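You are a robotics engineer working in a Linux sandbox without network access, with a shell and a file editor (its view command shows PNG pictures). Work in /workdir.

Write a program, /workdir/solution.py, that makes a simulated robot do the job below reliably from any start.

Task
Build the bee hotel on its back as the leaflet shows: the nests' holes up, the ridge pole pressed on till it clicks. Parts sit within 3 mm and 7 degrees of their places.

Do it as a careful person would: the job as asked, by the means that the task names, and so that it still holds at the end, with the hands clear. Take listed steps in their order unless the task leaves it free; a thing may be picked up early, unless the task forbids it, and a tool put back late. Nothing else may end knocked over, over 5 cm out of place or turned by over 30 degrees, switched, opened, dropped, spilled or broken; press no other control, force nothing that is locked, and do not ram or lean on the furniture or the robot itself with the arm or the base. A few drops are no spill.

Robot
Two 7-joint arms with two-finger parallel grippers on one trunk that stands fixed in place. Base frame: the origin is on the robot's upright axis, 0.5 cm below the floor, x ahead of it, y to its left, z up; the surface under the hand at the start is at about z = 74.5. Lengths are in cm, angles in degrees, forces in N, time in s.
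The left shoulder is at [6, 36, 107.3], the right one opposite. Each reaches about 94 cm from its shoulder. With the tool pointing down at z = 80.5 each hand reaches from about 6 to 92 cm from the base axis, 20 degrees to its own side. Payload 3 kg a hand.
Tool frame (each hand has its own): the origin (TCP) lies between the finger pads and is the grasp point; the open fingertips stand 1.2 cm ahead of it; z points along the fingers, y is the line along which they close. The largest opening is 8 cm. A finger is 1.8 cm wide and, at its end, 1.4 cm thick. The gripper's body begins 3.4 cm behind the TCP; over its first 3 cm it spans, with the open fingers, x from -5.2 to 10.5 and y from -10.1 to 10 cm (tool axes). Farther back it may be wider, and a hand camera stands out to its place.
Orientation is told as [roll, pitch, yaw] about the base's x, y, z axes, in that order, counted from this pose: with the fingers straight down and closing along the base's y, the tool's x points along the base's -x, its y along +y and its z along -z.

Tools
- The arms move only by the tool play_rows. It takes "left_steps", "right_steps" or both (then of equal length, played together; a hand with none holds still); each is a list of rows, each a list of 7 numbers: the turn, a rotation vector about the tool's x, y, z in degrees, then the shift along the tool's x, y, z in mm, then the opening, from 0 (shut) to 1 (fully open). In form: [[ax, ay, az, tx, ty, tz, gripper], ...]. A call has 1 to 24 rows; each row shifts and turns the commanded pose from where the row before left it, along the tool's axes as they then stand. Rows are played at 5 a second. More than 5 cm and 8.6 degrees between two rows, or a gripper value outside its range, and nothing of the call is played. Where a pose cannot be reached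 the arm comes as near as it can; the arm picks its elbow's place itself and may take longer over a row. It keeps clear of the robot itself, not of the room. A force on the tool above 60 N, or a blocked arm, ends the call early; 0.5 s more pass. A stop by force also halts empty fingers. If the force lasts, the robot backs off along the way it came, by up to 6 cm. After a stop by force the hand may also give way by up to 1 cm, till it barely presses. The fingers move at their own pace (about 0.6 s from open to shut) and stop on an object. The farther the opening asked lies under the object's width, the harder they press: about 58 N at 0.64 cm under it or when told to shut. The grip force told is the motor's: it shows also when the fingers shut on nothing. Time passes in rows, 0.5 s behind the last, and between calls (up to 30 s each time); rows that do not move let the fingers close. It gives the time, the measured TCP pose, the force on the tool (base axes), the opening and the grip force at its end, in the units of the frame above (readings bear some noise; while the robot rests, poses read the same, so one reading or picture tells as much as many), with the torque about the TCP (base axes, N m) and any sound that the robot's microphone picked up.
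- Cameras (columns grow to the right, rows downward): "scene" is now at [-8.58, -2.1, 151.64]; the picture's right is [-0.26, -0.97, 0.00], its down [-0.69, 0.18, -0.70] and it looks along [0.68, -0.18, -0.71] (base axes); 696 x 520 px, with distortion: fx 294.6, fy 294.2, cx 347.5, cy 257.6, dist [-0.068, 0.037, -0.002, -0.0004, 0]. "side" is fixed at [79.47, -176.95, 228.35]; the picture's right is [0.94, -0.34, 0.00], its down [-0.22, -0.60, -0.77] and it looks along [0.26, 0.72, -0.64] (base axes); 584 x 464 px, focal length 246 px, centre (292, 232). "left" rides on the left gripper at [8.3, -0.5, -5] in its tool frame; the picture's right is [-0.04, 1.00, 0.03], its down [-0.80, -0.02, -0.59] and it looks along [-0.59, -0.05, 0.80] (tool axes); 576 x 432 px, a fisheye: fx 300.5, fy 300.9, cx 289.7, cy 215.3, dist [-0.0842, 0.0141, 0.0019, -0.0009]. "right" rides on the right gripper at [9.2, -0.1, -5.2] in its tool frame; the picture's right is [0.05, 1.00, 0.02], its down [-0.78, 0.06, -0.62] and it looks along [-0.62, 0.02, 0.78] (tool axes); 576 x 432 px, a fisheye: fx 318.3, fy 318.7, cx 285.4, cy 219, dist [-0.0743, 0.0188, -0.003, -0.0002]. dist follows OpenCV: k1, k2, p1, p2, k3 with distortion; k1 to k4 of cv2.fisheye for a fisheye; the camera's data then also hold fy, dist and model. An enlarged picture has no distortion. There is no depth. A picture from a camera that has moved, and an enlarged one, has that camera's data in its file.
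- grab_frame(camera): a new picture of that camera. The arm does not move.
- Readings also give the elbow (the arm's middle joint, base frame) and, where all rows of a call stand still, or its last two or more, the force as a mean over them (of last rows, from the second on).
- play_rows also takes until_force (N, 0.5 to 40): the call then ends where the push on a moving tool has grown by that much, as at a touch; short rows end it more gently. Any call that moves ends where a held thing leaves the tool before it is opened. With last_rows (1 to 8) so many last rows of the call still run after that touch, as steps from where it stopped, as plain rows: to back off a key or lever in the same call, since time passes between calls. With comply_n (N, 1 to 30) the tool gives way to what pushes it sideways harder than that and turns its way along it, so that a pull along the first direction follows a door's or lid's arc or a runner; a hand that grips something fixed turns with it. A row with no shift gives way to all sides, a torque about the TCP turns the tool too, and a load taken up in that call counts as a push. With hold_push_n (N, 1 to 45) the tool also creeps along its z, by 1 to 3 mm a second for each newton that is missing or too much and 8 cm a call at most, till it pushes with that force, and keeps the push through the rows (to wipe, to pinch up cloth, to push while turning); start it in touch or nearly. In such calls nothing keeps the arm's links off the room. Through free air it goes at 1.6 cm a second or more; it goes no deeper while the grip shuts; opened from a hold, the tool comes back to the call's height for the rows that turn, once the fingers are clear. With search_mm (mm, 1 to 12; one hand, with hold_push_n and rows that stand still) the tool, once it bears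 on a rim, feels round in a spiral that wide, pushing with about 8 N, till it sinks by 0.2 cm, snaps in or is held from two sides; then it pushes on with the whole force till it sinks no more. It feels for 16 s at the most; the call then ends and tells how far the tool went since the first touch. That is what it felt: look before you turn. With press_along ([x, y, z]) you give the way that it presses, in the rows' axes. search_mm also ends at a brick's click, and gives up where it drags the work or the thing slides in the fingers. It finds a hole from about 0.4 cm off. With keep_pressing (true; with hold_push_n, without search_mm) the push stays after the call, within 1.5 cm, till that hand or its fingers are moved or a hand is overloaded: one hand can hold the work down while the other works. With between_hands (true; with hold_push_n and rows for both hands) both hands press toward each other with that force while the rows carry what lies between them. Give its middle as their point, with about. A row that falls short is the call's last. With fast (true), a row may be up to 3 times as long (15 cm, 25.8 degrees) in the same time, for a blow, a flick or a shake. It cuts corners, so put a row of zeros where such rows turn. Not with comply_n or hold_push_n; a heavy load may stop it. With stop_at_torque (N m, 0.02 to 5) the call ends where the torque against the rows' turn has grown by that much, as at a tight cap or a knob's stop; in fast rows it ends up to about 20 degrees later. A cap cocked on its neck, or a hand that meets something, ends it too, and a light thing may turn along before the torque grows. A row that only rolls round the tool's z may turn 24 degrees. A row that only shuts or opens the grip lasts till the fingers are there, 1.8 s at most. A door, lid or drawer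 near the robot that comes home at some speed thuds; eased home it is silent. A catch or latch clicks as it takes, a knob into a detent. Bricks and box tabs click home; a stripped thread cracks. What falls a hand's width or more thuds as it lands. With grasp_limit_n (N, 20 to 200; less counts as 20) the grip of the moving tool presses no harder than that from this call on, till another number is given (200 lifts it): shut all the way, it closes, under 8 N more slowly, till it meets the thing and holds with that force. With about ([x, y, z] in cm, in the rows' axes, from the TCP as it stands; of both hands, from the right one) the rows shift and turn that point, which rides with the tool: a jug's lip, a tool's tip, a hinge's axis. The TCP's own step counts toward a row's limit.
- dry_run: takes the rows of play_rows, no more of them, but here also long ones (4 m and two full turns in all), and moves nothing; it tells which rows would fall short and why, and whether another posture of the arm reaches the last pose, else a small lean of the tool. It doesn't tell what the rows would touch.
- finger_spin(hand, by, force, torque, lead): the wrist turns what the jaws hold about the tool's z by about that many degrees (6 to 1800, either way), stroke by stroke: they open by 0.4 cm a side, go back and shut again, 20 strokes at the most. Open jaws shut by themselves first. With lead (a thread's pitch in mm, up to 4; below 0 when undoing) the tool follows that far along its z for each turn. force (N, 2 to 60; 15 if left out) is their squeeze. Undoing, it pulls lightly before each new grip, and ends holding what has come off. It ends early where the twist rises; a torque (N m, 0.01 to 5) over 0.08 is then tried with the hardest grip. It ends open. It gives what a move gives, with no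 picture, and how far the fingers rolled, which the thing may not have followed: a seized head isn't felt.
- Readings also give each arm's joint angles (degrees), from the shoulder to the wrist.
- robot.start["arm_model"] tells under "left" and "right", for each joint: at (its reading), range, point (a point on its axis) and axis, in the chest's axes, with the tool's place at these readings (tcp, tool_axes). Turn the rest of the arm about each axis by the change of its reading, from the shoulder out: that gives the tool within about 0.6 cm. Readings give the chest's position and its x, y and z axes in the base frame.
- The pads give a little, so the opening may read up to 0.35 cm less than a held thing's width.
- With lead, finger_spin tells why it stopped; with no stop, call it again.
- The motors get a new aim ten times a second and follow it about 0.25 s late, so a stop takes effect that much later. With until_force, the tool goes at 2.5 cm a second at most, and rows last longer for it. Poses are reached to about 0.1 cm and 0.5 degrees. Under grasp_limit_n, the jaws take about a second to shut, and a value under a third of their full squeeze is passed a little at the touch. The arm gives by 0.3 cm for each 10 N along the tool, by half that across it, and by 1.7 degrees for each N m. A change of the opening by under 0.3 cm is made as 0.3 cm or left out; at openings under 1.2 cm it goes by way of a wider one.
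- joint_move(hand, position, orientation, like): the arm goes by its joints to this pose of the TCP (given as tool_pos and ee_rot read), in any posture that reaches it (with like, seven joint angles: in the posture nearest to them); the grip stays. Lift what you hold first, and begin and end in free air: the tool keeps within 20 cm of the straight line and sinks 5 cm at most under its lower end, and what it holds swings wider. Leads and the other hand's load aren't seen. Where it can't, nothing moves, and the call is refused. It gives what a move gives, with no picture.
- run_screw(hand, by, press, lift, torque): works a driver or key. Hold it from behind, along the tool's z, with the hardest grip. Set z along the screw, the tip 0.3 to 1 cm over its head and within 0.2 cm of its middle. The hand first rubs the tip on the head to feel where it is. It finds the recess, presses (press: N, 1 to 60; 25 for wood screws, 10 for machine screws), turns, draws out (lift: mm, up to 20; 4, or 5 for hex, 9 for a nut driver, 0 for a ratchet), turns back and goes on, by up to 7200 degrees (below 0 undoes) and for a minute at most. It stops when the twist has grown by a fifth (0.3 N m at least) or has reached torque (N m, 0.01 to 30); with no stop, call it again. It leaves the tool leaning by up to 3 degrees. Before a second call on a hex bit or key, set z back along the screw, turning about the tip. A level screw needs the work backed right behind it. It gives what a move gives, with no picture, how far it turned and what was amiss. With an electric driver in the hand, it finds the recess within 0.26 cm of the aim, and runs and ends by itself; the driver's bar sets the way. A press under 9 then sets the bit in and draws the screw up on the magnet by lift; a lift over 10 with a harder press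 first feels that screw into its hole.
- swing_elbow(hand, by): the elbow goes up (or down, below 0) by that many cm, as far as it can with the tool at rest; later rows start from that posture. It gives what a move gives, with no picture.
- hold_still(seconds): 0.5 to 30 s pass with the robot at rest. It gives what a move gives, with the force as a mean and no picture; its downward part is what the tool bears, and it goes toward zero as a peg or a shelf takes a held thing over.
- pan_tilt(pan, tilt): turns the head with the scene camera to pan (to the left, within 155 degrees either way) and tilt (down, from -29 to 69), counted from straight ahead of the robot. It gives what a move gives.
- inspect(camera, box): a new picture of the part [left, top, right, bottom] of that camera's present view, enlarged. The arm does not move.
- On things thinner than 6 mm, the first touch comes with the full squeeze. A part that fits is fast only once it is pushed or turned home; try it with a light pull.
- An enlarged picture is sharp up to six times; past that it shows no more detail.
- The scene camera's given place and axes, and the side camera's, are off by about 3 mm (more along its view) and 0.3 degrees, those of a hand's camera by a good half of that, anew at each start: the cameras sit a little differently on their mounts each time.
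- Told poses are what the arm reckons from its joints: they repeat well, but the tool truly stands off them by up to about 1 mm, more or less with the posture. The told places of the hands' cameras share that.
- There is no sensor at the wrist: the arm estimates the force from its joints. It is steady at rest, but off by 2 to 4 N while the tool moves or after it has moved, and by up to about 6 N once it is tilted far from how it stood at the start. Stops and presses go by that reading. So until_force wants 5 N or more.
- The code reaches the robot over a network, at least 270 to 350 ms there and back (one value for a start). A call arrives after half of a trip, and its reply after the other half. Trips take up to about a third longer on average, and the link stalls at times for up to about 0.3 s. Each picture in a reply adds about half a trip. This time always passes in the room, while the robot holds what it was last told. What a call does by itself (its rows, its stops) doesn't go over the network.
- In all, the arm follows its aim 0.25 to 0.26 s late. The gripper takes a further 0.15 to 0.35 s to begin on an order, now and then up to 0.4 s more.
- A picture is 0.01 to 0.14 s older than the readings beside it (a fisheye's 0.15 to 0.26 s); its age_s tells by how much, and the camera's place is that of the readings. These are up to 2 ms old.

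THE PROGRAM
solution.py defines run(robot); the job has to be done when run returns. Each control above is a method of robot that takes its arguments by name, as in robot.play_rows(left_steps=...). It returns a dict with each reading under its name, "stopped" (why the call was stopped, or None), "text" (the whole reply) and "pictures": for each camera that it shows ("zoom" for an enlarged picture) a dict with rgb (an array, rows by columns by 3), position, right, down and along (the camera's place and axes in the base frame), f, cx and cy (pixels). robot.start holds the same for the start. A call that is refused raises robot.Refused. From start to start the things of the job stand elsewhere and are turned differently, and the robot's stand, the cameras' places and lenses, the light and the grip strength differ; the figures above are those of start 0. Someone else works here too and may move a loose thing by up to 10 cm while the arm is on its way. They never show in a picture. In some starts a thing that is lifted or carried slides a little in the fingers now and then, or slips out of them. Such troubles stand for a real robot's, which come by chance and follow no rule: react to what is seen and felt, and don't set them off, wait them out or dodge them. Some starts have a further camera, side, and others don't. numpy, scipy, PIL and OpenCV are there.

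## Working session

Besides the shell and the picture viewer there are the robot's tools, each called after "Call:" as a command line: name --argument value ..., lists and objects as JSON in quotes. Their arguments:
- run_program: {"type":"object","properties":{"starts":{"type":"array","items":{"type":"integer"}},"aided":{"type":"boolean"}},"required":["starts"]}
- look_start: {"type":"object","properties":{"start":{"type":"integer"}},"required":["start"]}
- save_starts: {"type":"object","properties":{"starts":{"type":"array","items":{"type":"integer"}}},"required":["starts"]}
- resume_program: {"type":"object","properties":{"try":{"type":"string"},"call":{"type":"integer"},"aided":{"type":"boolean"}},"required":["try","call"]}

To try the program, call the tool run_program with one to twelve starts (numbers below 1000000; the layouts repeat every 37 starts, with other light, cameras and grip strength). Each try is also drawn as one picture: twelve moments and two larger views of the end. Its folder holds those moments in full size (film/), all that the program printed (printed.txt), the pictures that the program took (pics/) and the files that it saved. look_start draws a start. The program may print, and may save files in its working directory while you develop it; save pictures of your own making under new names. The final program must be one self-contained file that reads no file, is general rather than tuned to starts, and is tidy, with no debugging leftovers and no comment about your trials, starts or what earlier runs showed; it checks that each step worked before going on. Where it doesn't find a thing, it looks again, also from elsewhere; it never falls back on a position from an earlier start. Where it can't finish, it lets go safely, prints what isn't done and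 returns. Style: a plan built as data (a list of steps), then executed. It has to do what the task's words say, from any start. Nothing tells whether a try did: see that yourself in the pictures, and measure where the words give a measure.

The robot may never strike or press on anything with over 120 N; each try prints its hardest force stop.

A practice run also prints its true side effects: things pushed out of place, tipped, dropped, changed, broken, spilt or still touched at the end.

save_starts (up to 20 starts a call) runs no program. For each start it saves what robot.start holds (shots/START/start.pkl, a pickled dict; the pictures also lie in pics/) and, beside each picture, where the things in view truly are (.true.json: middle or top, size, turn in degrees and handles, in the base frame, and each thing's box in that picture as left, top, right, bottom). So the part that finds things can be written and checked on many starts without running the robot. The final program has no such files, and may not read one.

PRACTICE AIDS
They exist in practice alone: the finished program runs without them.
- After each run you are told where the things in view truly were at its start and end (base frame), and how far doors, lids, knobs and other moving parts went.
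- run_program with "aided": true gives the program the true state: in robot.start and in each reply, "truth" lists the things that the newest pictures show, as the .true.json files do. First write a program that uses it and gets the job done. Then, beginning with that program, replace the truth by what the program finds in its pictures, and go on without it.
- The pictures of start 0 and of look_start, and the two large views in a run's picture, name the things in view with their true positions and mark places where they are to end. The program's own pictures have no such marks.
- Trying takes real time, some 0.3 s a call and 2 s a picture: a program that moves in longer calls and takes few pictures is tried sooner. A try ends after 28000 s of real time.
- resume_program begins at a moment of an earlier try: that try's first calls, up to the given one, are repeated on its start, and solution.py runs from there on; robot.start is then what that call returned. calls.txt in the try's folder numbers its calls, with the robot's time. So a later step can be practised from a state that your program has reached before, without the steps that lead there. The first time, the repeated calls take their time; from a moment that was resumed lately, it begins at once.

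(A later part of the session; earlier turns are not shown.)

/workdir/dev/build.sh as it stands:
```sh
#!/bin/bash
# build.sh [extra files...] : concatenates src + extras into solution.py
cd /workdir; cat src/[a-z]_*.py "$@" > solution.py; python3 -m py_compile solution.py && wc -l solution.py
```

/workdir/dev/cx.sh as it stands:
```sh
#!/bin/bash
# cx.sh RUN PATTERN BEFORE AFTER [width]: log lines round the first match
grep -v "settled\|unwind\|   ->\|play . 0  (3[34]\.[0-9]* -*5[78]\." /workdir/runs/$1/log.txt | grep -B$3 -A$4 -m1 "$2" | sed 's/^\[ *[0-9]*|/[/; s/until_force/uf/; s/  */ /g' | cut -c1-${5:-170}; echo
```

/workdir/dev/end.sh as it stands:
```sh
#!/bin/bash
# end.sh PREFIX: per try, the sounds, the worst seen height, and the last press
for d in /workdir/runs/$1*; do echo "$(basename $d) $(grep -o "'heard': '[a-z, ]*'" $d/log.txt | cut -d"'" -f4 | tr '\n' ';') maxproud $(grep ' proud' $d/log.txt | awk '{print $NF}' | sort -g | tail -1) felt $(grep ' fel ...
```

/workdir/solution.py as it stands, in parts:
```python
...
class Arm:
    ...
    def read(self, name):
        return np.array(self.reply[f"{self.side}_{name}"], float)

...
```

Call:
resume_program --try "037_start371" --call 506

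```text
start 371: the program ran to its end; ended at 1318 s after 65 calls; force stops 0; side effects: none; picture: runs/038_start371/film.png
truly, at the start (base frame, cm): bee hotel shell middle [74.9, -11.2, 77.1], turned -112.0 degrees; slotted divider middle [79.3, 9.2, 77.2], turned -91.0 degrees; slotted divider middle [71.4, 9.3, 77.2], turned 89.0 degrees; slotted divider middle [75.3, 9.3, 77.2], turned 89.0 degrees; slotted divider middle [67.4, 9.3, 77.2], turned -91.0 degrees; drilled log middle [78.0, -56.4, 77.4], turned 58.0 degrees; cane bundle middle [56.1, -3.2, 77.4], turned 41.0 degrees; drilled log middle [63.9, -40.0, 77.4], turned 165.0 degrees; cane bundle middle [76.1, -31.8, 77.4], turned -40.0 degrees; slotted nest block middle [86.1, -50.5, 77.4], turned 129.0 degrees; cane bundle middle [66.7, -30.7, 77.4], turned -143.0 degrees; drilled log middle [82.2, -38.3, 77.4], turned -90.0 degrees; cane bundle middle [61.4, -32.3, 77.4], turned -30.0 degrees; drilled log middle [57.4, -21.9, 77.4], turned -94.0 degrees; gable block middle [77.1, 22.2, 76.4], turned 179.0 degrees; roof board middle [77.3, 31.3, 78.7], turned 101.0 degrees
truly, at the end (base frame, cm): bee hotel shell middle [63.4, -11.3, 77.1], turned -82.0 degrees; slotted divider middle [57.6, -12.1, 77.8], turned -82.0 degrees; slotted divider middle [62.3, -11.5, 77.8], turned 98.0 degrees; slotted divider middle [59.7, -9.5, 77.8], turned 8.0 degrees; slotted divider middle [60.3, -14.2, 77.8], turned -173.0 degrees; drilled log middle [64.0, -6.6, 78.8], turned 5.0 degrees; cane bundle middle [55.2, -12.5, 78.8], turned -83.0 degrees; drilled log middle [55.9, -17.2, 78.8], turned 100.0 degrees; cane bundle middle [59.3, -7.1, 78.8], turned -95.0 degrees; slotted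 nest block middle [59.9, -11.9, 78.8], turned 97.0 degrees; cane bundle middle [60.5, -16.5, 78.8], turned -126.0 degrees; drilled log middle [65.4, -15.9, 78.8], turned -53.0 degrees; cane bundle middle [64.5, -11.2, 78.8], turned -139.0 degrees; drilled log middle [54.7, -7.8, 78.8], turned -80.0 degrees; gable block middle [70.0, -10.4, 77.8], turned -83.0 degrees; roof board middle [70.9, -16.1, 79.3], turned -113.0 degrees
The bee hotel is built.
```

```bash
cd /workdir; dev/cx.sh 038_start371 'STEP' 0 14; dev/end.sh 038; python dev/mkresume.py 037_start380 144 16 1
```

```text
[ 0] STEP [0] ridge pole
[1166] refit ridge pole v2 [-0.04 0.05 -0.05] [ 0. 0. -0.2] [0.92 1. 1. ] 70
[1177] refit ridge pole v3 [0.02 0.14 0.01] [-0. -0. 0.2] [0.76 1. 1. ] 78
[1177] bore True (84.91 8.25 75.22|yaw -96.3 tilt 90.0)
[1177] hop [86.04 4.29 75.22] ('table', 'left', 'cost 17.9 short 0.00', 'pitch 21', '(72.84 22.65 75.23|yaw 76.6 tilt 90.0)')
[1194] refit ridge pole v4 [ 0.12 -0.38 0.13] [0. 0. 0.1] [1. 1. 1.] 66
[1198] play l 11 {'uf': 8.0} (85.91 4.88 75.82|yaw 151.0 tilt 21.1) F [ 1.6 -0.7 1.2] open 6.12 
[1201] play l 0 (85.92 4.90 75.84|yaw 151.0 tilt 21.1) F [ 1.4 -0.7 1.4] open 2.05 
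[1202] refit ridge pole v5 [-0.17 0.05 -0.02] [ 0. 0.1 -0.4] [0.95 1. 0.95] 58
[1202] hop [86.62 4.43 77.79] ('table', 'left', 'cost 6.2 short 0.00', 'pitch 21', '(71.88 20.00 75.23|yaw 116.6 tilt 90.0)')
[1209] refit ridge pole v6 [-0.01 0. 0.02] [ 0. 0.1 -0.1] [1. 1. 0.95] 60
[1214] play l 9 {'uf': 6} (75.21 19.96 75.83|yaw -179.4 tilt 21.1) F [ 1.8 -0.4 1. ] open 2.05 TOUCH 
[1214] let go at (-29.90 15.92 1.12|yaw -149.6 tilt 89.8) F [ 1.8 -0.4 1. ]
[1216] play l 0 (75.21 19.96 75.83|yaw -179.4 tilt 21.1) F [ 1.8 -0.5 0.9] open 3.55 
[1218] hop [76.03 19.92 75.3 ] ('hand', 'left', 'cost 0.5 short 0.00', 'pitch -0', '(54.00 0.00 97.13|yaw 90.0 tilt 0.0)')

038_start371 snap; maxproud 0.01 felt -0.04  {'hold_push_n': 35} ( F [-2.4 -0.7 35.3]  real 1178
2283 solution.py
call 531 1167.2 s inspect
```

```bash
cd /workdir; cat dev/leaf.py | head -30; cat src/c_vision.py
```

```text
import cv2,numpy as np,glob,pickle
f=sorted(glob.glob('runs/006_start42/pics/*zoom.png'))[4]
im=cv2.imread(f)[::-1,::-1].copy(); k=576/333
src=np.float32([[1701-1665,742-666],[1905-1665,742-666],[1903-1665,914-666],[1696-1665,887-666]])*k
W,H=400,280
ref=cv2.warpPerspective(im,cv2.getPerspectiveTransform(src,np.float32([[0,0],[W,0],[W,H],[0,H]])),(W,H))
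sift=cv2.SIFT_create(contrastThreshold=.02); k0,d0=sift.detectAndCompute(cv2.GaussianBlur(ref,(0,0),1),None)
out=[]
for s in range(40):
    P=pickle.load(open(f'shots/{s}/start.pkl','rb'))['pictures']; best=(0,np.zeros_like(ref))
    for c in ('scene','left','right'):
        p=P[c]; im=p['rgb'][...,::-1].copy()
        if c!='scene':
            K=np.array([[p['f'],0,p['cx']],[0,p['fy'],p['cy']],[0,0,1]]); K2=np.array([[500,0,700],[0,500,350],[0,0,1.]])
            im=cv2.fisheye.undistortImage(im,K,p['dist'],Knew=K2,new_size=(1400,900))
        else: im=cv2.resize(im[80:380,150:520],None,fx=3,fy=3,interpolation=cv2.INTER_CUBIC)
        k1,d1=sift.detectAndCompute(im,None)
        m=[a for a,b in cv2.BFMatcher().knnMatch(d0,d1,k=2) if a.distance<.85*b.distance]
        if len(m)<8: continue
        Hm,inl=cv2.findHomography(np.float32([k1[a.trainIdx].pt for a in m]),np.float32([k0[a.queryIdx].pt for a in m]),cv2.RANSAC,4)
        if Hm is not None and inl.sum()>best[0]: best=(inl.sum(),cv2.warpPerspective(im,Hm,(W,H)))
    o=best[1].astype(float); o=np.clip(o/np.maximum(np.median(o,(0,1)),1)*220,0,255).astype('uint8'); out.append(cv2.resize(o[30:],(250,156),interpolation=cv2.INTER_AREA))
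cv2.imwrite('pics/m.png',np.vstack([np.hstack(out[i:i+8]) for i in range(0,40,8)]))
# ---------------------------------------------------------------------------- pictures

COLOURS = {
    "red": lambda r, g, b: (r > 1.75 * g) & (r > 1.5 * b),
    "green": lambda r, g, b: (g > 1.2 * r) & (g > 1.03 * b),
    "blue": lambda r, g, b: (b > 1.4 * r) & (b > 1.12 * g),
    "yellow": lambda r, g, b: (g > 1.9 * b) & (g > 0.55 * r) & (g < 1.2 * r),
    "straw": lambda r, g, b: (g > 1.2 * b) & (g > 0.6 * r) & (g < 1.25 * r),
    "wood": lambda r, g, b: (r > 1.08 * b) & (r > 0.95 * g) & (r < 2.3 * g),
    "white": lambda r, g, b: (np.minimum(np.minimum(r, g), b) > np.maximum(0.7 * np.maximum(np.maximum(r, g), b), 70)),
}

# The mix of red, green and blue in which a colour stands out as light.
LIGHTS = {"red": (1.5, -1, 0), "green": (-0.5, 1.5, 0), "blue": (0, 0, 1), "white": (0, 0, 1),
          **dict.fromkeys(("yellow", "straw", "wood"), (0.6, 0.4, 0))}

# How far a first guess may be off: along x, y, z (cm) and about them (degrees).
STANDING = (0.25, 0.25, 0.08, 0.1, 0.1, 3.0)
LOOSELY = (0.2, 0.2, 0.2, 1.5, 1.5, 2.0)
ANYHOW = (0.3, 0.3, 0.4, 5.0, 5.0, 4.0)
LENS_PLAY = (0.18, 0.18, 0.35, 0.2, 0.2, 0.2)


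def sample(image, pixels):
    """The image's values at pixels of any leading shape, interpolated."""
    flat = pixels.reshape(-1, 2).astype(np.float32)
    padded = np.pad(flat, ((0, -len(flat) % 1024 or 1024), (0, 0))).reshape(-1, 1024, 2)
    values = cv2.remap(image, padded, None, cv2.INTER_LINEAR, borderMode=cv2.BORDER_REPLICATE)
    return values.reshape(-1, *image.shape[2:])[:len(flat)].reshape(*pixels.shape[:-1], *image.shape[2:])


def slopes(image):
    return [cv2.Sobel(image, cv2.CV_32F, *order, scale=1 / 8) for order in ((1, 0), (0, 1))]


# Points on edges, where they show, their normals there, and how many pixels a cm along x, y or z pulls them that way.
Edges = namedtuple("Edges", "points pixels normals pulls weights")


class View:
    """A picture from a hand's camera."""

    def __init__(self, picture, arm, tool, opening):
        self.picture, self.arm, self.tool, self.opening = picture, arm, tool, opening
        axes = Rotation.from_matrix(np.column_stack([picture[key] for key in ("right", "down", "along")]))
        self.mount = inverse(tool) @ pose(picture["position"], axes.as_matrix())
        self.image = cv2.GaussianBlur(np.asarray(picture["rgb"], np.float32), (0, 0), 0.8)
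        self.slopes = slopes(np.log(self.image + 25))
        self.grain = 3 * float(np.percentile(np.linalg.norm(self.slopes[0][::3, ::3], axis=2), 40)) + 0.008

    def moved_to(self, tool):
        """The same camera at another tool pose, to tell where things would show."""
        other = copy.copy(self)
        other.tool = tool
        return other

    @property
    def camera(self):
        return self.tool @ self.mount @ self.arm.lens_fix

    @property
    def eye(self):
        return self.camera[:3, 3]

    def project(self, points):
        data = self.picture
        local = apply(inverse(self.camera), points)
        if data.get("model") == "fisheye":
            across = np.maximum(np.hypot(local[..., 0], local[..., 1]), 1e-9)
            angle = np.minimum(np.arctan2(across, local[..., 2]), 1.45)
            factor = angle * np.polyval([*data["dist"][::-1], 1], angle ** 2) / across
        else:
            factor = 1 / np.maximum(local[..., 2], 0.1)
        return local[..., :2] * factor[..., None] * (data["f"], data.get("fy", data["f"])) + (data["cx"], data["cy"])

    def frames(self, pixels, margin=4):
        rows, columns = self.image.shape[:2]
        inside = np.all((pixels > margin) & (pixels < (columns - 1 - margin, rows - 1 - margin)), axis=-1)
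        if self.picture.get("model") == "fisheye":
            inside &= np.linalg.norm(pixels - (self.picture["cx"], self.picture["cy"]), axis=-1) < 0.97 * self.picture["f"]
        return inside

    def sees(self, points, things):
        seen, eye = self.frames(self.project(points)), self.eye
        for thing in [Hand(self.tool, self.opening), *things]:
            seen[seen] = ~thing.hides(eye, points[seen])
        return seen

    def edges(self, thing, others):
        """The edges of a thing that should show here."""
        points, directions, side_a, side_b = thing.shape.edges.transpose(1, 0, 2)
        rays = apply(inverse(thing.at), self.eye) / thing.scale - points
        per_cm = self.picture["f"] / np.sum(rays ** 2, axis=1)
        wide_a, wide_b = (np.sum(side * rays, axis=1) * per_cm for side in (side_a, side_b))
        mark = ~side_b.any(axis=1)
        crease = (np.minimum(wide_a, wide_b) > 4) & (np.sum(unit(side_a) * unit(side_b), axis=1) < 0.8)
        shows = np.where(mark, wide_a > 3, crease | (wide_a * wide_b < 0))
        shows &= np.abs(np.sum(unit(rays) * directions, axis=1)) < 0.97
        shows[shows] = self.sees(thing.place(points[shows]), [thing, *others])
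        points, directions = thing.place(points[shows]), directions[shows] @ thing.at[:3, :3].T
        pixels = self.project(points)
        rates = (self.project(points[:, None] + 0.01 * np.eye(3)) - pixels[:, None]) / 0.01
        normals = unit(np.einsum("ij,ijk->ik", directions, rates))[:, ::-1] * (1, -1)
        return Edges(points, pixels, normals, np.einsum("ijk,ik->ij", rates, normals), np.where(crease[shows], 0.4, 1.0))

    def crossings(self, pixels, normals, width):
        """The edges that the picture has across each normal, by half pixels: offsets and clearness (0 to 1)."""
        steps = np.arange(-2 * width - 1, 2 * width + 2) / 2
        dx, dy = (sample(slope, pixels[:, None] + steps[:, None] * normals[:, None]) for slope in self.slopes)
        nx, ny = normals.T[:, :, None, None].astype(np.float32)
        across, sideways = (np.sum(slope ** 2, axis=2) for slope in (nx * dx + ny * dy, nx * dy - ny * dx))
        before, here, after = across[:, :-2], across[:, 1:-1], across[:, 2:]
        peak = (here >= before) & (here > after)
        offsets = steps[1:-1] + peak * (before - after) / np.minimum(before - 2 * here + after, -1e-12) / 4
        outshone = ndimage.maximum_filter1d(here, 13, axis=1) - here
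        return offsets, peak * here / (here + 6 * sideways[:, 1:-1] + 0.5 * outshone + self.grain ** 2)

    def stains(self, colour, things):
        """An image that is 1 where a colour stands out as no shadow would, 0 where these things account for it, and else -1."""
        shades = np.log(self.image + 15)
        shades -= cv2.resize(ndimage.median_filter(shades[::12, ::12], (21, 21, 1)), shades.shape[1::-1])
        odd = shades.max(axis=2) - np.minimum(shades.min(axis=2), 0) > 0.25
        odd &= (shades.max(axis=2) > -0.1) | (colour not in ("yellow", "straw", "white"))
        image = np.where(odd & COLOURS[colour](*(self.image + 2).transpose(2, 0, 1)), 1, -1).astype(np.float32)
        for thing in things:
            if thing.shape.colour == colour or thing.kind == "leaflet":
                cv2.fillConvexPoly(image, cv2.convexHull(self.project(thing.place(thing.shape.corners)).astype(np.int32)), 0)
        return cv2.GaussianBlur(image, (0, 0), 1.5)

    def plan_view(self, height, corner, cells, cell):
        """The picture laid flat on a level plane, and which of its cells are in sight."""
        x, y = np.meshgrid(*(corner[k] + cell * np.arange(cells[k]) for k in (0, 1)))
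        points = np.dstack([x, y, np.full(x.shape, height)])
        pixels = self.project(points)
        blur = 0.4 * cell * self.picture["f"] / (self.eye[2] - height)
        return sample(cv2.GaussianBlur(self.image, (0, 0), blur), pixels), self.frames(pixels)


def nudge(step, frame):
    """The motion that shifts by step[:3] and turns by step[3:6] in a frame."""
    return frame @ pose(step[:3]) @ turn(step[3:6]) @ inverse(frame)


def levers(edges, frame):
    """How the edges' offsets in the picture change with a nudge in this frame."""
    return np.c_[edges.pulls @ frame[:3, :3], np.radians(np.cross(edges.points - frame[:3, 3], edges.pulls) @ frame[:3, :3])]


def coarse_step(rows, clear, weights, sigma):
    """The step that lays the most edges on the picture's, by a random search that narrows down."""
    dice, width = np.random.default_rng(0), clear.shape[1] // 4
    steps = np.vstack([np.zeros_like(sigma), dice.normal(size=(2500, len(sigma))) * sigma * 1.2])
    for blur in np.geomspace(max(1.0, width / 9), 1.0, 5):
        kernel = np.exp(-0.5 * (np.arange(-int(5 * blur), int(5 * blur) + 1) / (2 * blur)) ** 2)
        heights = ndimage.grey_dilation(clear, structure=kernel[None] - 1)
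        columns = np.clip(np.rint(2 * (steps @ rows.T + width)).astype(int), 0, 4 * width)
        scores = heights[np.arange(len(rows)), columns] @ weights / weights.sum() - 0.002 * np.sum((steps / sigma) ** 2, axis=1)
        best = steps[np.argsort(-scores)[:30]]
        steps = np.vstack([best, np.repeat(best, 25, axis=0) + dice.normal(size=(750, len(sigma))) * sigma * 2 * blur / width])
    return best[0]


def fine_step(rows, offsets, clear, sigma, total):
    """The step that lays each edge on the nearest one in the picture, by weighted least squares."""
    spreads = np.hypot(0.5, 0.015 * np.linalg.norm(rows[:, :3], axis=1))[:, None]
    step = np.zeros_like(sigma)
    for tolerance in (4, 3, 2, 1.5, 1.5):
        weights = clear / (3 * spreads) ** 2 / (1 + ((offsets - (rows @ step)[:, None]) / (tolerance * spreads)) ** 2) ** 2
        nearest = np.arange(len(rows)), weights.argmax(axis=1)
        step = np.linalg.solve(rows.T * weights[nearest] @ rows + np.diag(sigma ** -2),
                               rows.T @ (weights * offsets)[nearest] - total / sigma ** 2)
    return step


def fit(thing, views, others=(), play=STANDING, frame=None, scale_play=0.0, lens=False, searches=1):
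    """Moves a thing till its edges lie on those in the pictures; with lens, the camera on its bracket too."""
    frame = pose(thing.middle) if frame is None else frame
    sigma = np.maximum(np.r_[play, scale_play, np.multiply(LENS_PLAY, lens)], 1e-6)
    arm = views[0].arm
    total = lens * np.r_[np.zeros(7), arm.lens_fix[:3, 3], turn_between(np.eye(4), arm.lens_fix)]
    for coarse in [True] * searches + [False] * 2:
        traced = []
        for view in views:
            edges = view.edges(thing, others)
            if len(edges.points) >= 12:
                growth = np.sum(edges.pulls * (edges.points - thing.at[:3, 3]), axis=1)
                traced.append((view, edges, np.c_[levers(edges, frame), growth, -levers(edges, view.camera)]))
        if not traced:
            return
        rows = np.vstack([rows for _, _, rows in traced])
        width = int(np.clip(3 * np.percentile(np.linalg.norm(rows * sigma, axis=1), 97), 5, 90)) if coarse else 5
        offsets, clear = map(np.vstack, zip(*[view.crossings(edges.pixels, edges.normals, width) for view, edges, _ in traced]))
        weights, some = np.concatenate([edges.weights for _, edges, _ in traced]), slice(None, None, 1 + len(rows) // 260)
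        if coarse:
            step = coarse_step(rows[some], clear[some], weights[some], sigma)
        else:
            step = fine_step(rows, offsets, clear * weights[:, None], sigma, total)
        total += step
        thing.at = nudge(step, frame) @ thing.at
        thing.scale *= 1 + step[6]
        if lens:
            arm.lens_fix = arm.lens_fix @ nudge(step[7:], np.eye(4))


Match = namedtuple("Match", "edges colour share")


def match(thing, view, others=()):
    """The parts of a thing's edges and of its colour that a picture bears out, and the part in sight."""
    edges = view.edges(thing, others)
    skin = thing.skin[::max(1, len(thing.shape.skin) // 700)]
    skin = skin[~thing.hides(view.eye, skin)]
    seen = view.sees(skin, others)
    if len(edges.points) < 12 or not seen.any():
        return Match(0.0, 0.0, 0.0)
    offsets, clear = view.crossings(edges.pixels, edges.normals, 4)
    slack = np.hypot(0.9, 0.04 * np.linalg.norm(edges.pulls, axis=1))
    found = np.any((np.abs(offsets) < slack[:, None]) & (clear > 0.4), axis=1)
    inward = np.clip((thing.middle - skin) @ thing.at[:3, :3], -0.25, 0.25) @ thing.at[:3, :3].T
    tinted = COLOURS[thing.shape.colour](*(sample(view.image, view.project((skin + inward)[seen])) + 2).T)
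    return Match(np.average(found, weights=edges.weights), tinted.mean(), seen.mean())


def hole_shade(thing, view):
    """How much the spots where a thing's holes would be look like the face round them, from 0 to 1."""
    mouths, skin = thing.shape.mouths, thing.shape.skin
    face = skin[np.abs(skin[:, 2] - mouths[0, 2]) < 0.7] * (0.8, 0.8, 0) + Z * mouths[0, 2]
    spots = mouths + box((-0.1, 0, 0.1), (-0.1, 0, 0.1), np.linspace(-0.3, 0.3, 5))[:, None]
    face, spots = (np.log(sample(view.image, view.project(thing.place(points))) + 10) for points in (face, spots))
    return np.exp(-np.abs(spots.mean(axis=1) - np.median(face, axis=0)).max())


def spot(shape, rest, view, foot, scales, area, count):
    """Where a part that rests this way may be, by its outline: (score, pose, scale), best first."""
    points, normals = (rest.outline @ (1, 1j)).T
    radius = np.abs(points).max()
    cell = 0.12 if radius < 3 else 0.2 if radius < 8 else 0.3
    cells = [fft.next_fast_len(int(length / cell)) for length in area[1] - area[0]]
    image, seen = view.plan_view(foot + rest.height * np.mean(scales), area[0], cells, cell)
    dx, dy = slopes(np.log(np.maximum(image @ np.float32(LIGHTS[shape.colour]), 0) + 12))
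    tint = cv2.dilate(COLOURS[shape.colour](*(image + 2).transpose(2, 0, 1)).astype(np.uint8), np.ones((5, 5)))
    # Bark may be lighter or darker than the table, and squaring a slope drops its sign.
    power, faint = (2, 0.012) if shape.colour == "wood" and rest.pose[2, 2] < 0.5 else (1, 0.05)
    spectrum = fft.fft2((((dx + 1j * dy) / (np.hypot(dx, dy) + faint)) ** power * seen * tint).astype(np.complex64))
    best, choice = np.zeros(image.shape[:2], np.float32), np.zeros(image.shape[:2], int)
    trials = list(itertools.product(scales, np.arange(0, rest.period, np.degrees(1.6 * cell / radius))))
    for index, (scale, yaw) in enumerate(trials):
        spin = np.exp(1j * np.radians(yaw))
        at = np.round(points * spin * scale / cell)
        template = np.zeros(spectrum.shape, np.complex64)
        np.add.at(template, (at.imag.astype(int), at.real.astype(int)), (normals * spin) ** power / len(points))
        score = fft.ifft2(spectrum * fft.fft2(template).conj()).real
        choice[score > best] = index
        best = np.maximum(best, score)
    spots = []
    while len(spots) < count and best.max() > 0.3:
        row, column = np.unravel_index(best.argmax(), best.shape)
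        scale, yaw = trials[choice[row, column]]
        at = flat_pose(*(area[0] + cell * np.array([column, row])), foot, yaw) @ scaled(rest.pose, scale)
        spots.append((best[row, column], at, scale))
        taken = points * np.exp(1j * np.radians(yaw)) / cell + complex(column, row)
        cv2.fillConvexPoly(best, cv2.convexHull(np.c_[taken.real, taken.imag].astype(np.int32)), 0)
    return spots


def tumble(shape, scale, seed, stains):
    """The pose near a point in which a part covers most of the views' stains, by a random search that narrows down."""
    dice, hull, middle = np.random.default_rng(0), ConvexHull(shape.corners), shape.skin.mean(axis=0)
    faces = (shape.corners - middle)[hull.simplices] * scale
    areas = np.linalg.norm(np.cross(faces[:, 1] - faces[:, 0], faces[:, 2] - faces[:, 0]), axis=1)
    picks = np.searchsorted(np.cumsum(areas), np.linspace(0, areas.sum(), 400, endpoint=False))
    points, normals = np.einsum("ij,ijk->ik", dice.dirichlet((1, 1, 1), len(picks)), faces[picks]), hull.equations[picks, :3]
    turns, places = Rotation.from_quat(dice.normal(size=(3000, 4))), seed + dice.normal(size=(3000, 3))
    for spread, count in zip(np.geomspace(0.8, 0.06, 14), np.geomspace(60, 4, 14).astype(int)):
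        axes = turns.as_matrix().transpose(0, 2, 1)
        scores = sum(np.mean(sample(image, view.project(points @ axes + places[:, None]))
                             * np.abs(normals @ axes @ unit(view.eye - seed)), axis=1) for view, image in stains.items())
        best = np.resize(np.argsort(-scores)[:count], 700)
        steps = dice.normal(size=(len(best), 6)) * spread * (np.arange(len(best)) >= count)[:, None]
        turns = turns[best] * Rotation.from_rotvec(steps[:, 3:] * 4 / (shape.size.sum() - shape.size))
        places = places[best] + steps[:, :3]
    return pose(places[0], turns[0].as_matrix()) @ pose(-middle * scale)
```

```bash
cd /workdir; dev/build.sh; awk 'length>120{n++} END{print n}' solution.py; awk 'length>120{print FILENAME":"FNR": "length}' src/*.py | tr '\n' ' '; cat > dev/unused.py <<'E'
import ast,collections,re
src=open('/workdir/solution.py').read(); t=ast.parse(src)
uses=collections.Counter()
for n in ast.walk(t):
    if isinstance(n,ast.Name) and isinstance(n.ctx,ast.Load): uses[n.id]+=1
    if isinstance(n,ast.Attribute) and isinstance(n.ctx,ast.Load): uses[n.attr]+=1
for n in ast.walk(t):
    if isinstance(n,(ast.FunctionDef,ast.ClassDef)) and not uses[n.name] and not n.name.startswith('__'): print('def',n.name)
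    if isinstance(n,ast.Attribute) and isinstance(n.ctx,ast.Store) and not uses[n.attr]: print('attr',n.attr)
    if isinstance(n,(ast.Import,ast.ImportFrom)):
        for a in n.names:
            if not uses[a.asname or a.name]: print('import',a.name)
    if isinstance(n,ast.FunctionDef):
        loads={m.id for m in ast.walk(n) if isinstance(m,ast.Name) and isinstance(m.ctx,ast.Load)}
        for m in ast.walk(n):
            if isinstance(m,ast.Name) and isinstance(m.ctx,ast.Store) and m.id not in loads and m.id!='_': print('local',n.name,m.id)
        for a in n.args.args:
            if a.arg not in loads and a.arg!='self': print('arg',n.name,a.arg)
for n in t.body:
    if isinstance(n,ast.Assign):
        for m in ast.walk(n.targets[0]):
            if isinstance(m,ast.Name) and not uses[m.id]: print('const',m.id)
E
python dev/unused.py
```

```text
2198 solution.py
48
src/b_models.py:117: 122 src/b_models.py:132: 123 src/b_models.py:184: 132 src/b_models.py:193: 129 src/b_models.py:203: 122 src/c_vision.py:80: 123 src/c_vision.py:104: 121 src/c_vision.py:119: 128 src/c_vision.py:127: 125 src/c_vision.py:146: 125 src/c_vision.py:157: 128 src/c_vision.py:159: 127 src/c_vision.py:168: 123 src/c_vision.py:192: 128 src/c_vision.py:193: 122 src/c_vision.py:272: 125 src/c_vision.py:277: 121 src/e_bench.py:104: 131 src/e_bench.py:111: 125 src/e_bench.py:122: 121 src/e_bench.py:123: 121 src/e_bench.py:134: 127 src/e_bench.py:176: 123 src/e_bench.py:181: 122 src/e_bench.py:194: 129 src/e_bench.py:197: 130 src/e_bench.py:201: 121 src/f_routes.py:76: 125 src/g_planner.py:34: 131 src/g_planner.py:45: 130 src/g_planner.py:84: 127 src/g_planner.py:124: 122 src/g_planner.py:131: 129 src/g_planner.py:153: 123 src/g_planner.py:168: 122 src/g_planner.py:170: 132 src/g_planner.py:195: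 122 src/g_planner.py:200: 131 src/g_planner.py:214: 121 src/g_planner.py:224: 129 src/g_planner.py:277: 129 src/g_planner.py:282: 127 src/g_planner.py:291: 131 src/g_planner.py:303: 124 src/h_scout.py:143: 124 src/h_scout.py:161: 132 src/h_scout.py:168: 122 src/i_builder.py:141: 121 arg upright_only points
def run
```

```bash
cd /workdir; cp -r src /tmp/src_pre_tidy; cp solution.py /tmp/sol_pre_tidy.py; awk 'length>120{print substr(FILENAME,5,1) FNR":"$0}' src/*.py
```

```text
b117:        """A way to lie: turned by tipped, with the length along x, and by any of the twists about the part's own axis."""
b132:        """An edge that shows when the surface that bears it faces the camera; facing is as long as the feature is wide."""
b184:    return [Clamp((x, 0, size[2] - bite), 90, size[1], 2 * bool(x) + bites[0] - bite) for x in (0, -aside, aside) for bite in bites]
b193:        shape.add_solid(stack(*((rectangle((b - a) / 2 - less_x, half - less_y, ((a + b) / 2, 0)), z if slots_up else height - z)
b203:    return [Clamp(apply(turn(Z * yaw), (0, y, NEST[2] - 1.4)), yaw, width, ROUGH + 1 + 4 * abs(y), slack=NARROW_GAP + 0.1)
c80:            inside &= np.linalg.norm(pixels - (self.picture["cx"], self.picture["cy"]), axis=-1) < 0.97 * self.picture["f"]
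c104:        return Edges(points, pixels, normals, np.einsum("ijk,ik->ij", rates, normals), np.where(crease[shows], 0.4, 1.0))
c119:        """An image that is 1 where a colour stands out as no shadow would, 0 where these things account for it, and else -1."""
c127:                cv2.fillConvexPoly(image, cv2.convexHull(self.project(thing.place(thing.shape.corners)).astype(np.int32)), 0)
c146:    return np.c_[edges.pulls @ frame[:3, :3], np.radians(np.cross(edges.points - frame[:3, 3], edges.pulls) @ frame[:3, :3])]
c157:        scores = heights[np.arange(len(rows)), columns] @ weights / weights.sum() - 0.002 * np.sum((steps / sigma) ** 2, axis=1)
c159:        steps = np.vstack([best, np.repeat(best, 25, axis=0) + dice.normal(size=(750, len(sigma))) * sigma * 2 * blur / width])
c168:        weights = clear / (3 * spreads) ** 2 / (1 + ((offsets - (rows @ step)[:, None]) / (tolerance * spreads)) ** 2) ** 2
c192:        offsets, clear = map(np.vstack, zip(*[view.crossings(edges.pixels, edges.normals, width) for view, edges, _ in traced]))
c193:        weights, some = np.concatenate([edges.weights for _, edges, _ in traced]), slice(None, None, 1 + len(rows) // 260)
c272:    points, normals = np.einsum("ij,ijk->ik", dice.dirichlet((1, 1, 1), len(picks)), faces[picks]), hull.equations[picks, :3]
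c277:                             * np.abs(normals @ axes @ unit(view.eye - seed)), axis=1) for view, image in stains.items())
e104:        inner, outer = ((rim[:, 0] + way * 0.4 * rim[:, 1] + (5, 0)) / 10 @ [(depth, 0, height), (0, width, 0)] for way in (1, -1))
e111:                scores[row] += np.mean(np.clip(sample(pale, near) - sample(pale, far), -0.3, 0.7) * view.frames(far), axis=1)
e122:                 for found in spot(shape, shape.upright, view, self.table, scales, area_seen(view, self.table + RIM), 2)]
e123:        for (_, at, scale, view), quarter in itertools.product(sorted(spots, key=lambda found: -found[0])[:5], range(4)):
e134:            alike = [score for score, other in rated if gap(other.at, shell.at) < 2 and angle_between(other.at, shell.at) < 10]
e176:        return any(np.mean(thing.depth(core) < (-0.1 if thing.kind == "rack" else 0.15)) > 0.05 for thing in self.things())
e181:            sightings = [found for view in views if kind in self.missing() for found in self.sightings(kind, view, usual)]
e194:        """Looks for a part that has come to rest anyhow where its colour shows from all sides, first near where one was lost."""
e197:        points = np.stack(np.meshgrid(*(np.arange(*span, 0.8) for span in [*WORK_AREA.T, (self.table, self.table + 9)])), axis=-1)
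e201:        seeds = [points[patches == label].mean(axis=0) for label in range(1, count + 1) if np.sum(patches == label) > 15]
f76:    points, boxes = apply(inverse(tool), np.vstack([cloud, *(passed - Z * by for by in (1.5, 3, 4.5))])), hand_boxes(opening)
g34:    return min((option for option in options if option and np.isfinite(option.cost)), key=lambda option: option.cost, default=None)
g45:        hold = inverse(tool_pose((*tips[:2], height), clamp.yaw + flip, clamp.askew) @ turn(Y * pitch)) @ scaled(rest.pose, scale)
g84:        return self.strain(grip.arm, at @ inverse(grip.hold), min(FULL_OPENING, grip.clamp.width * self.part.scale + clear_by))
g124:                    hops.append(Hop(grip.cost + (onward.cost if onward else take.cost + 14), grip, "hand", at, next=take))
g131:        costs = np.linalg.norm((spots - MIDDLE) * (1.3, 1), axis=1) - 4 * np.minimum(room - radius, 5) - 2 * np.minimum(inset, 8)
g153:            best = cheapest([best, *(hop._replace(cost=hop.cost + then.cost) for hop, then in zip(hops, sequels) if then)])
g168:                if self.ground.query(middle + way[:2] * length / 2)[0] < width / 2 - 0.4 or self.bench.inset(middle) < -1:
g170:                hops += [Hop(grip.cost + self.strain_at(grip, shifted(goal, 2 * way), 0) + far / 4 + then.cost, grip, "shove", goal)
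g195:        return {(grip.arm, grip.hold.tobytes()): grip for grip in Planner(bench.without(gone), arms, part).grips(part.at)}
g200:    near = [other for other in bench.parts if other.seat is None and other not in (part, *staying) and gap(other.at, part.at) < 30]
g214:    """The part to carry next for a step, and its hop: one of the step's kind, or else a neighbour that is in its way."""
g224:            hands = np.vstack([apply(other.at @ inverse(grip.hold), hand_points(FULL_OPENING)) for other, grip in turns.items()])
g277:    corners = middles[:, None] + spins[:, None] * np.r_[1j * PLATE_TIP * shell.scale, outline.points[outline.vertices] @ (1, 1j)]
g282:        room = np.max([corners.real * x + corners.imag * y + offset for x, y, offset in outline.equations], axis=0).min(axis=1)
g291:            costs += np.maximum(0, 11 - distances(step.seat[:3, 3], bench.leaflet.skin[bench.leaflet.shape.skin[:, 2] < 0.1][::3]))
g303:             if grip.clamp.cost < SHOVE or not move[2] and unit(move) @ (shell.at @ turn(Z * grip.clamp.yaw))[:3, 1] > 0.97]
h143:                   *((dice * plays.wide, [np.multiply(plays.wide, 0.5), np.multiply(plays.wide, 0.3)]) for dice in SCATTER)]
h161:        limb = cKDTree(np.vstack([apply(holder.tool, hand_points(0.0)), along(holder.wrist(holder.tool), holder.read("elbow"), 3)]))
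h168:                worth = view.sees(part.skin[::5], screens).mean() * abs(unit(view.eye - part.middle) @ holder.tool[:3, 1])
i141:        tools = [shifted(tool, top - apply(tool, (np.clip(-6 * tool[2, 0], -0.9, 0.9), 0, FINGERTIP))) for tool in tools]
```

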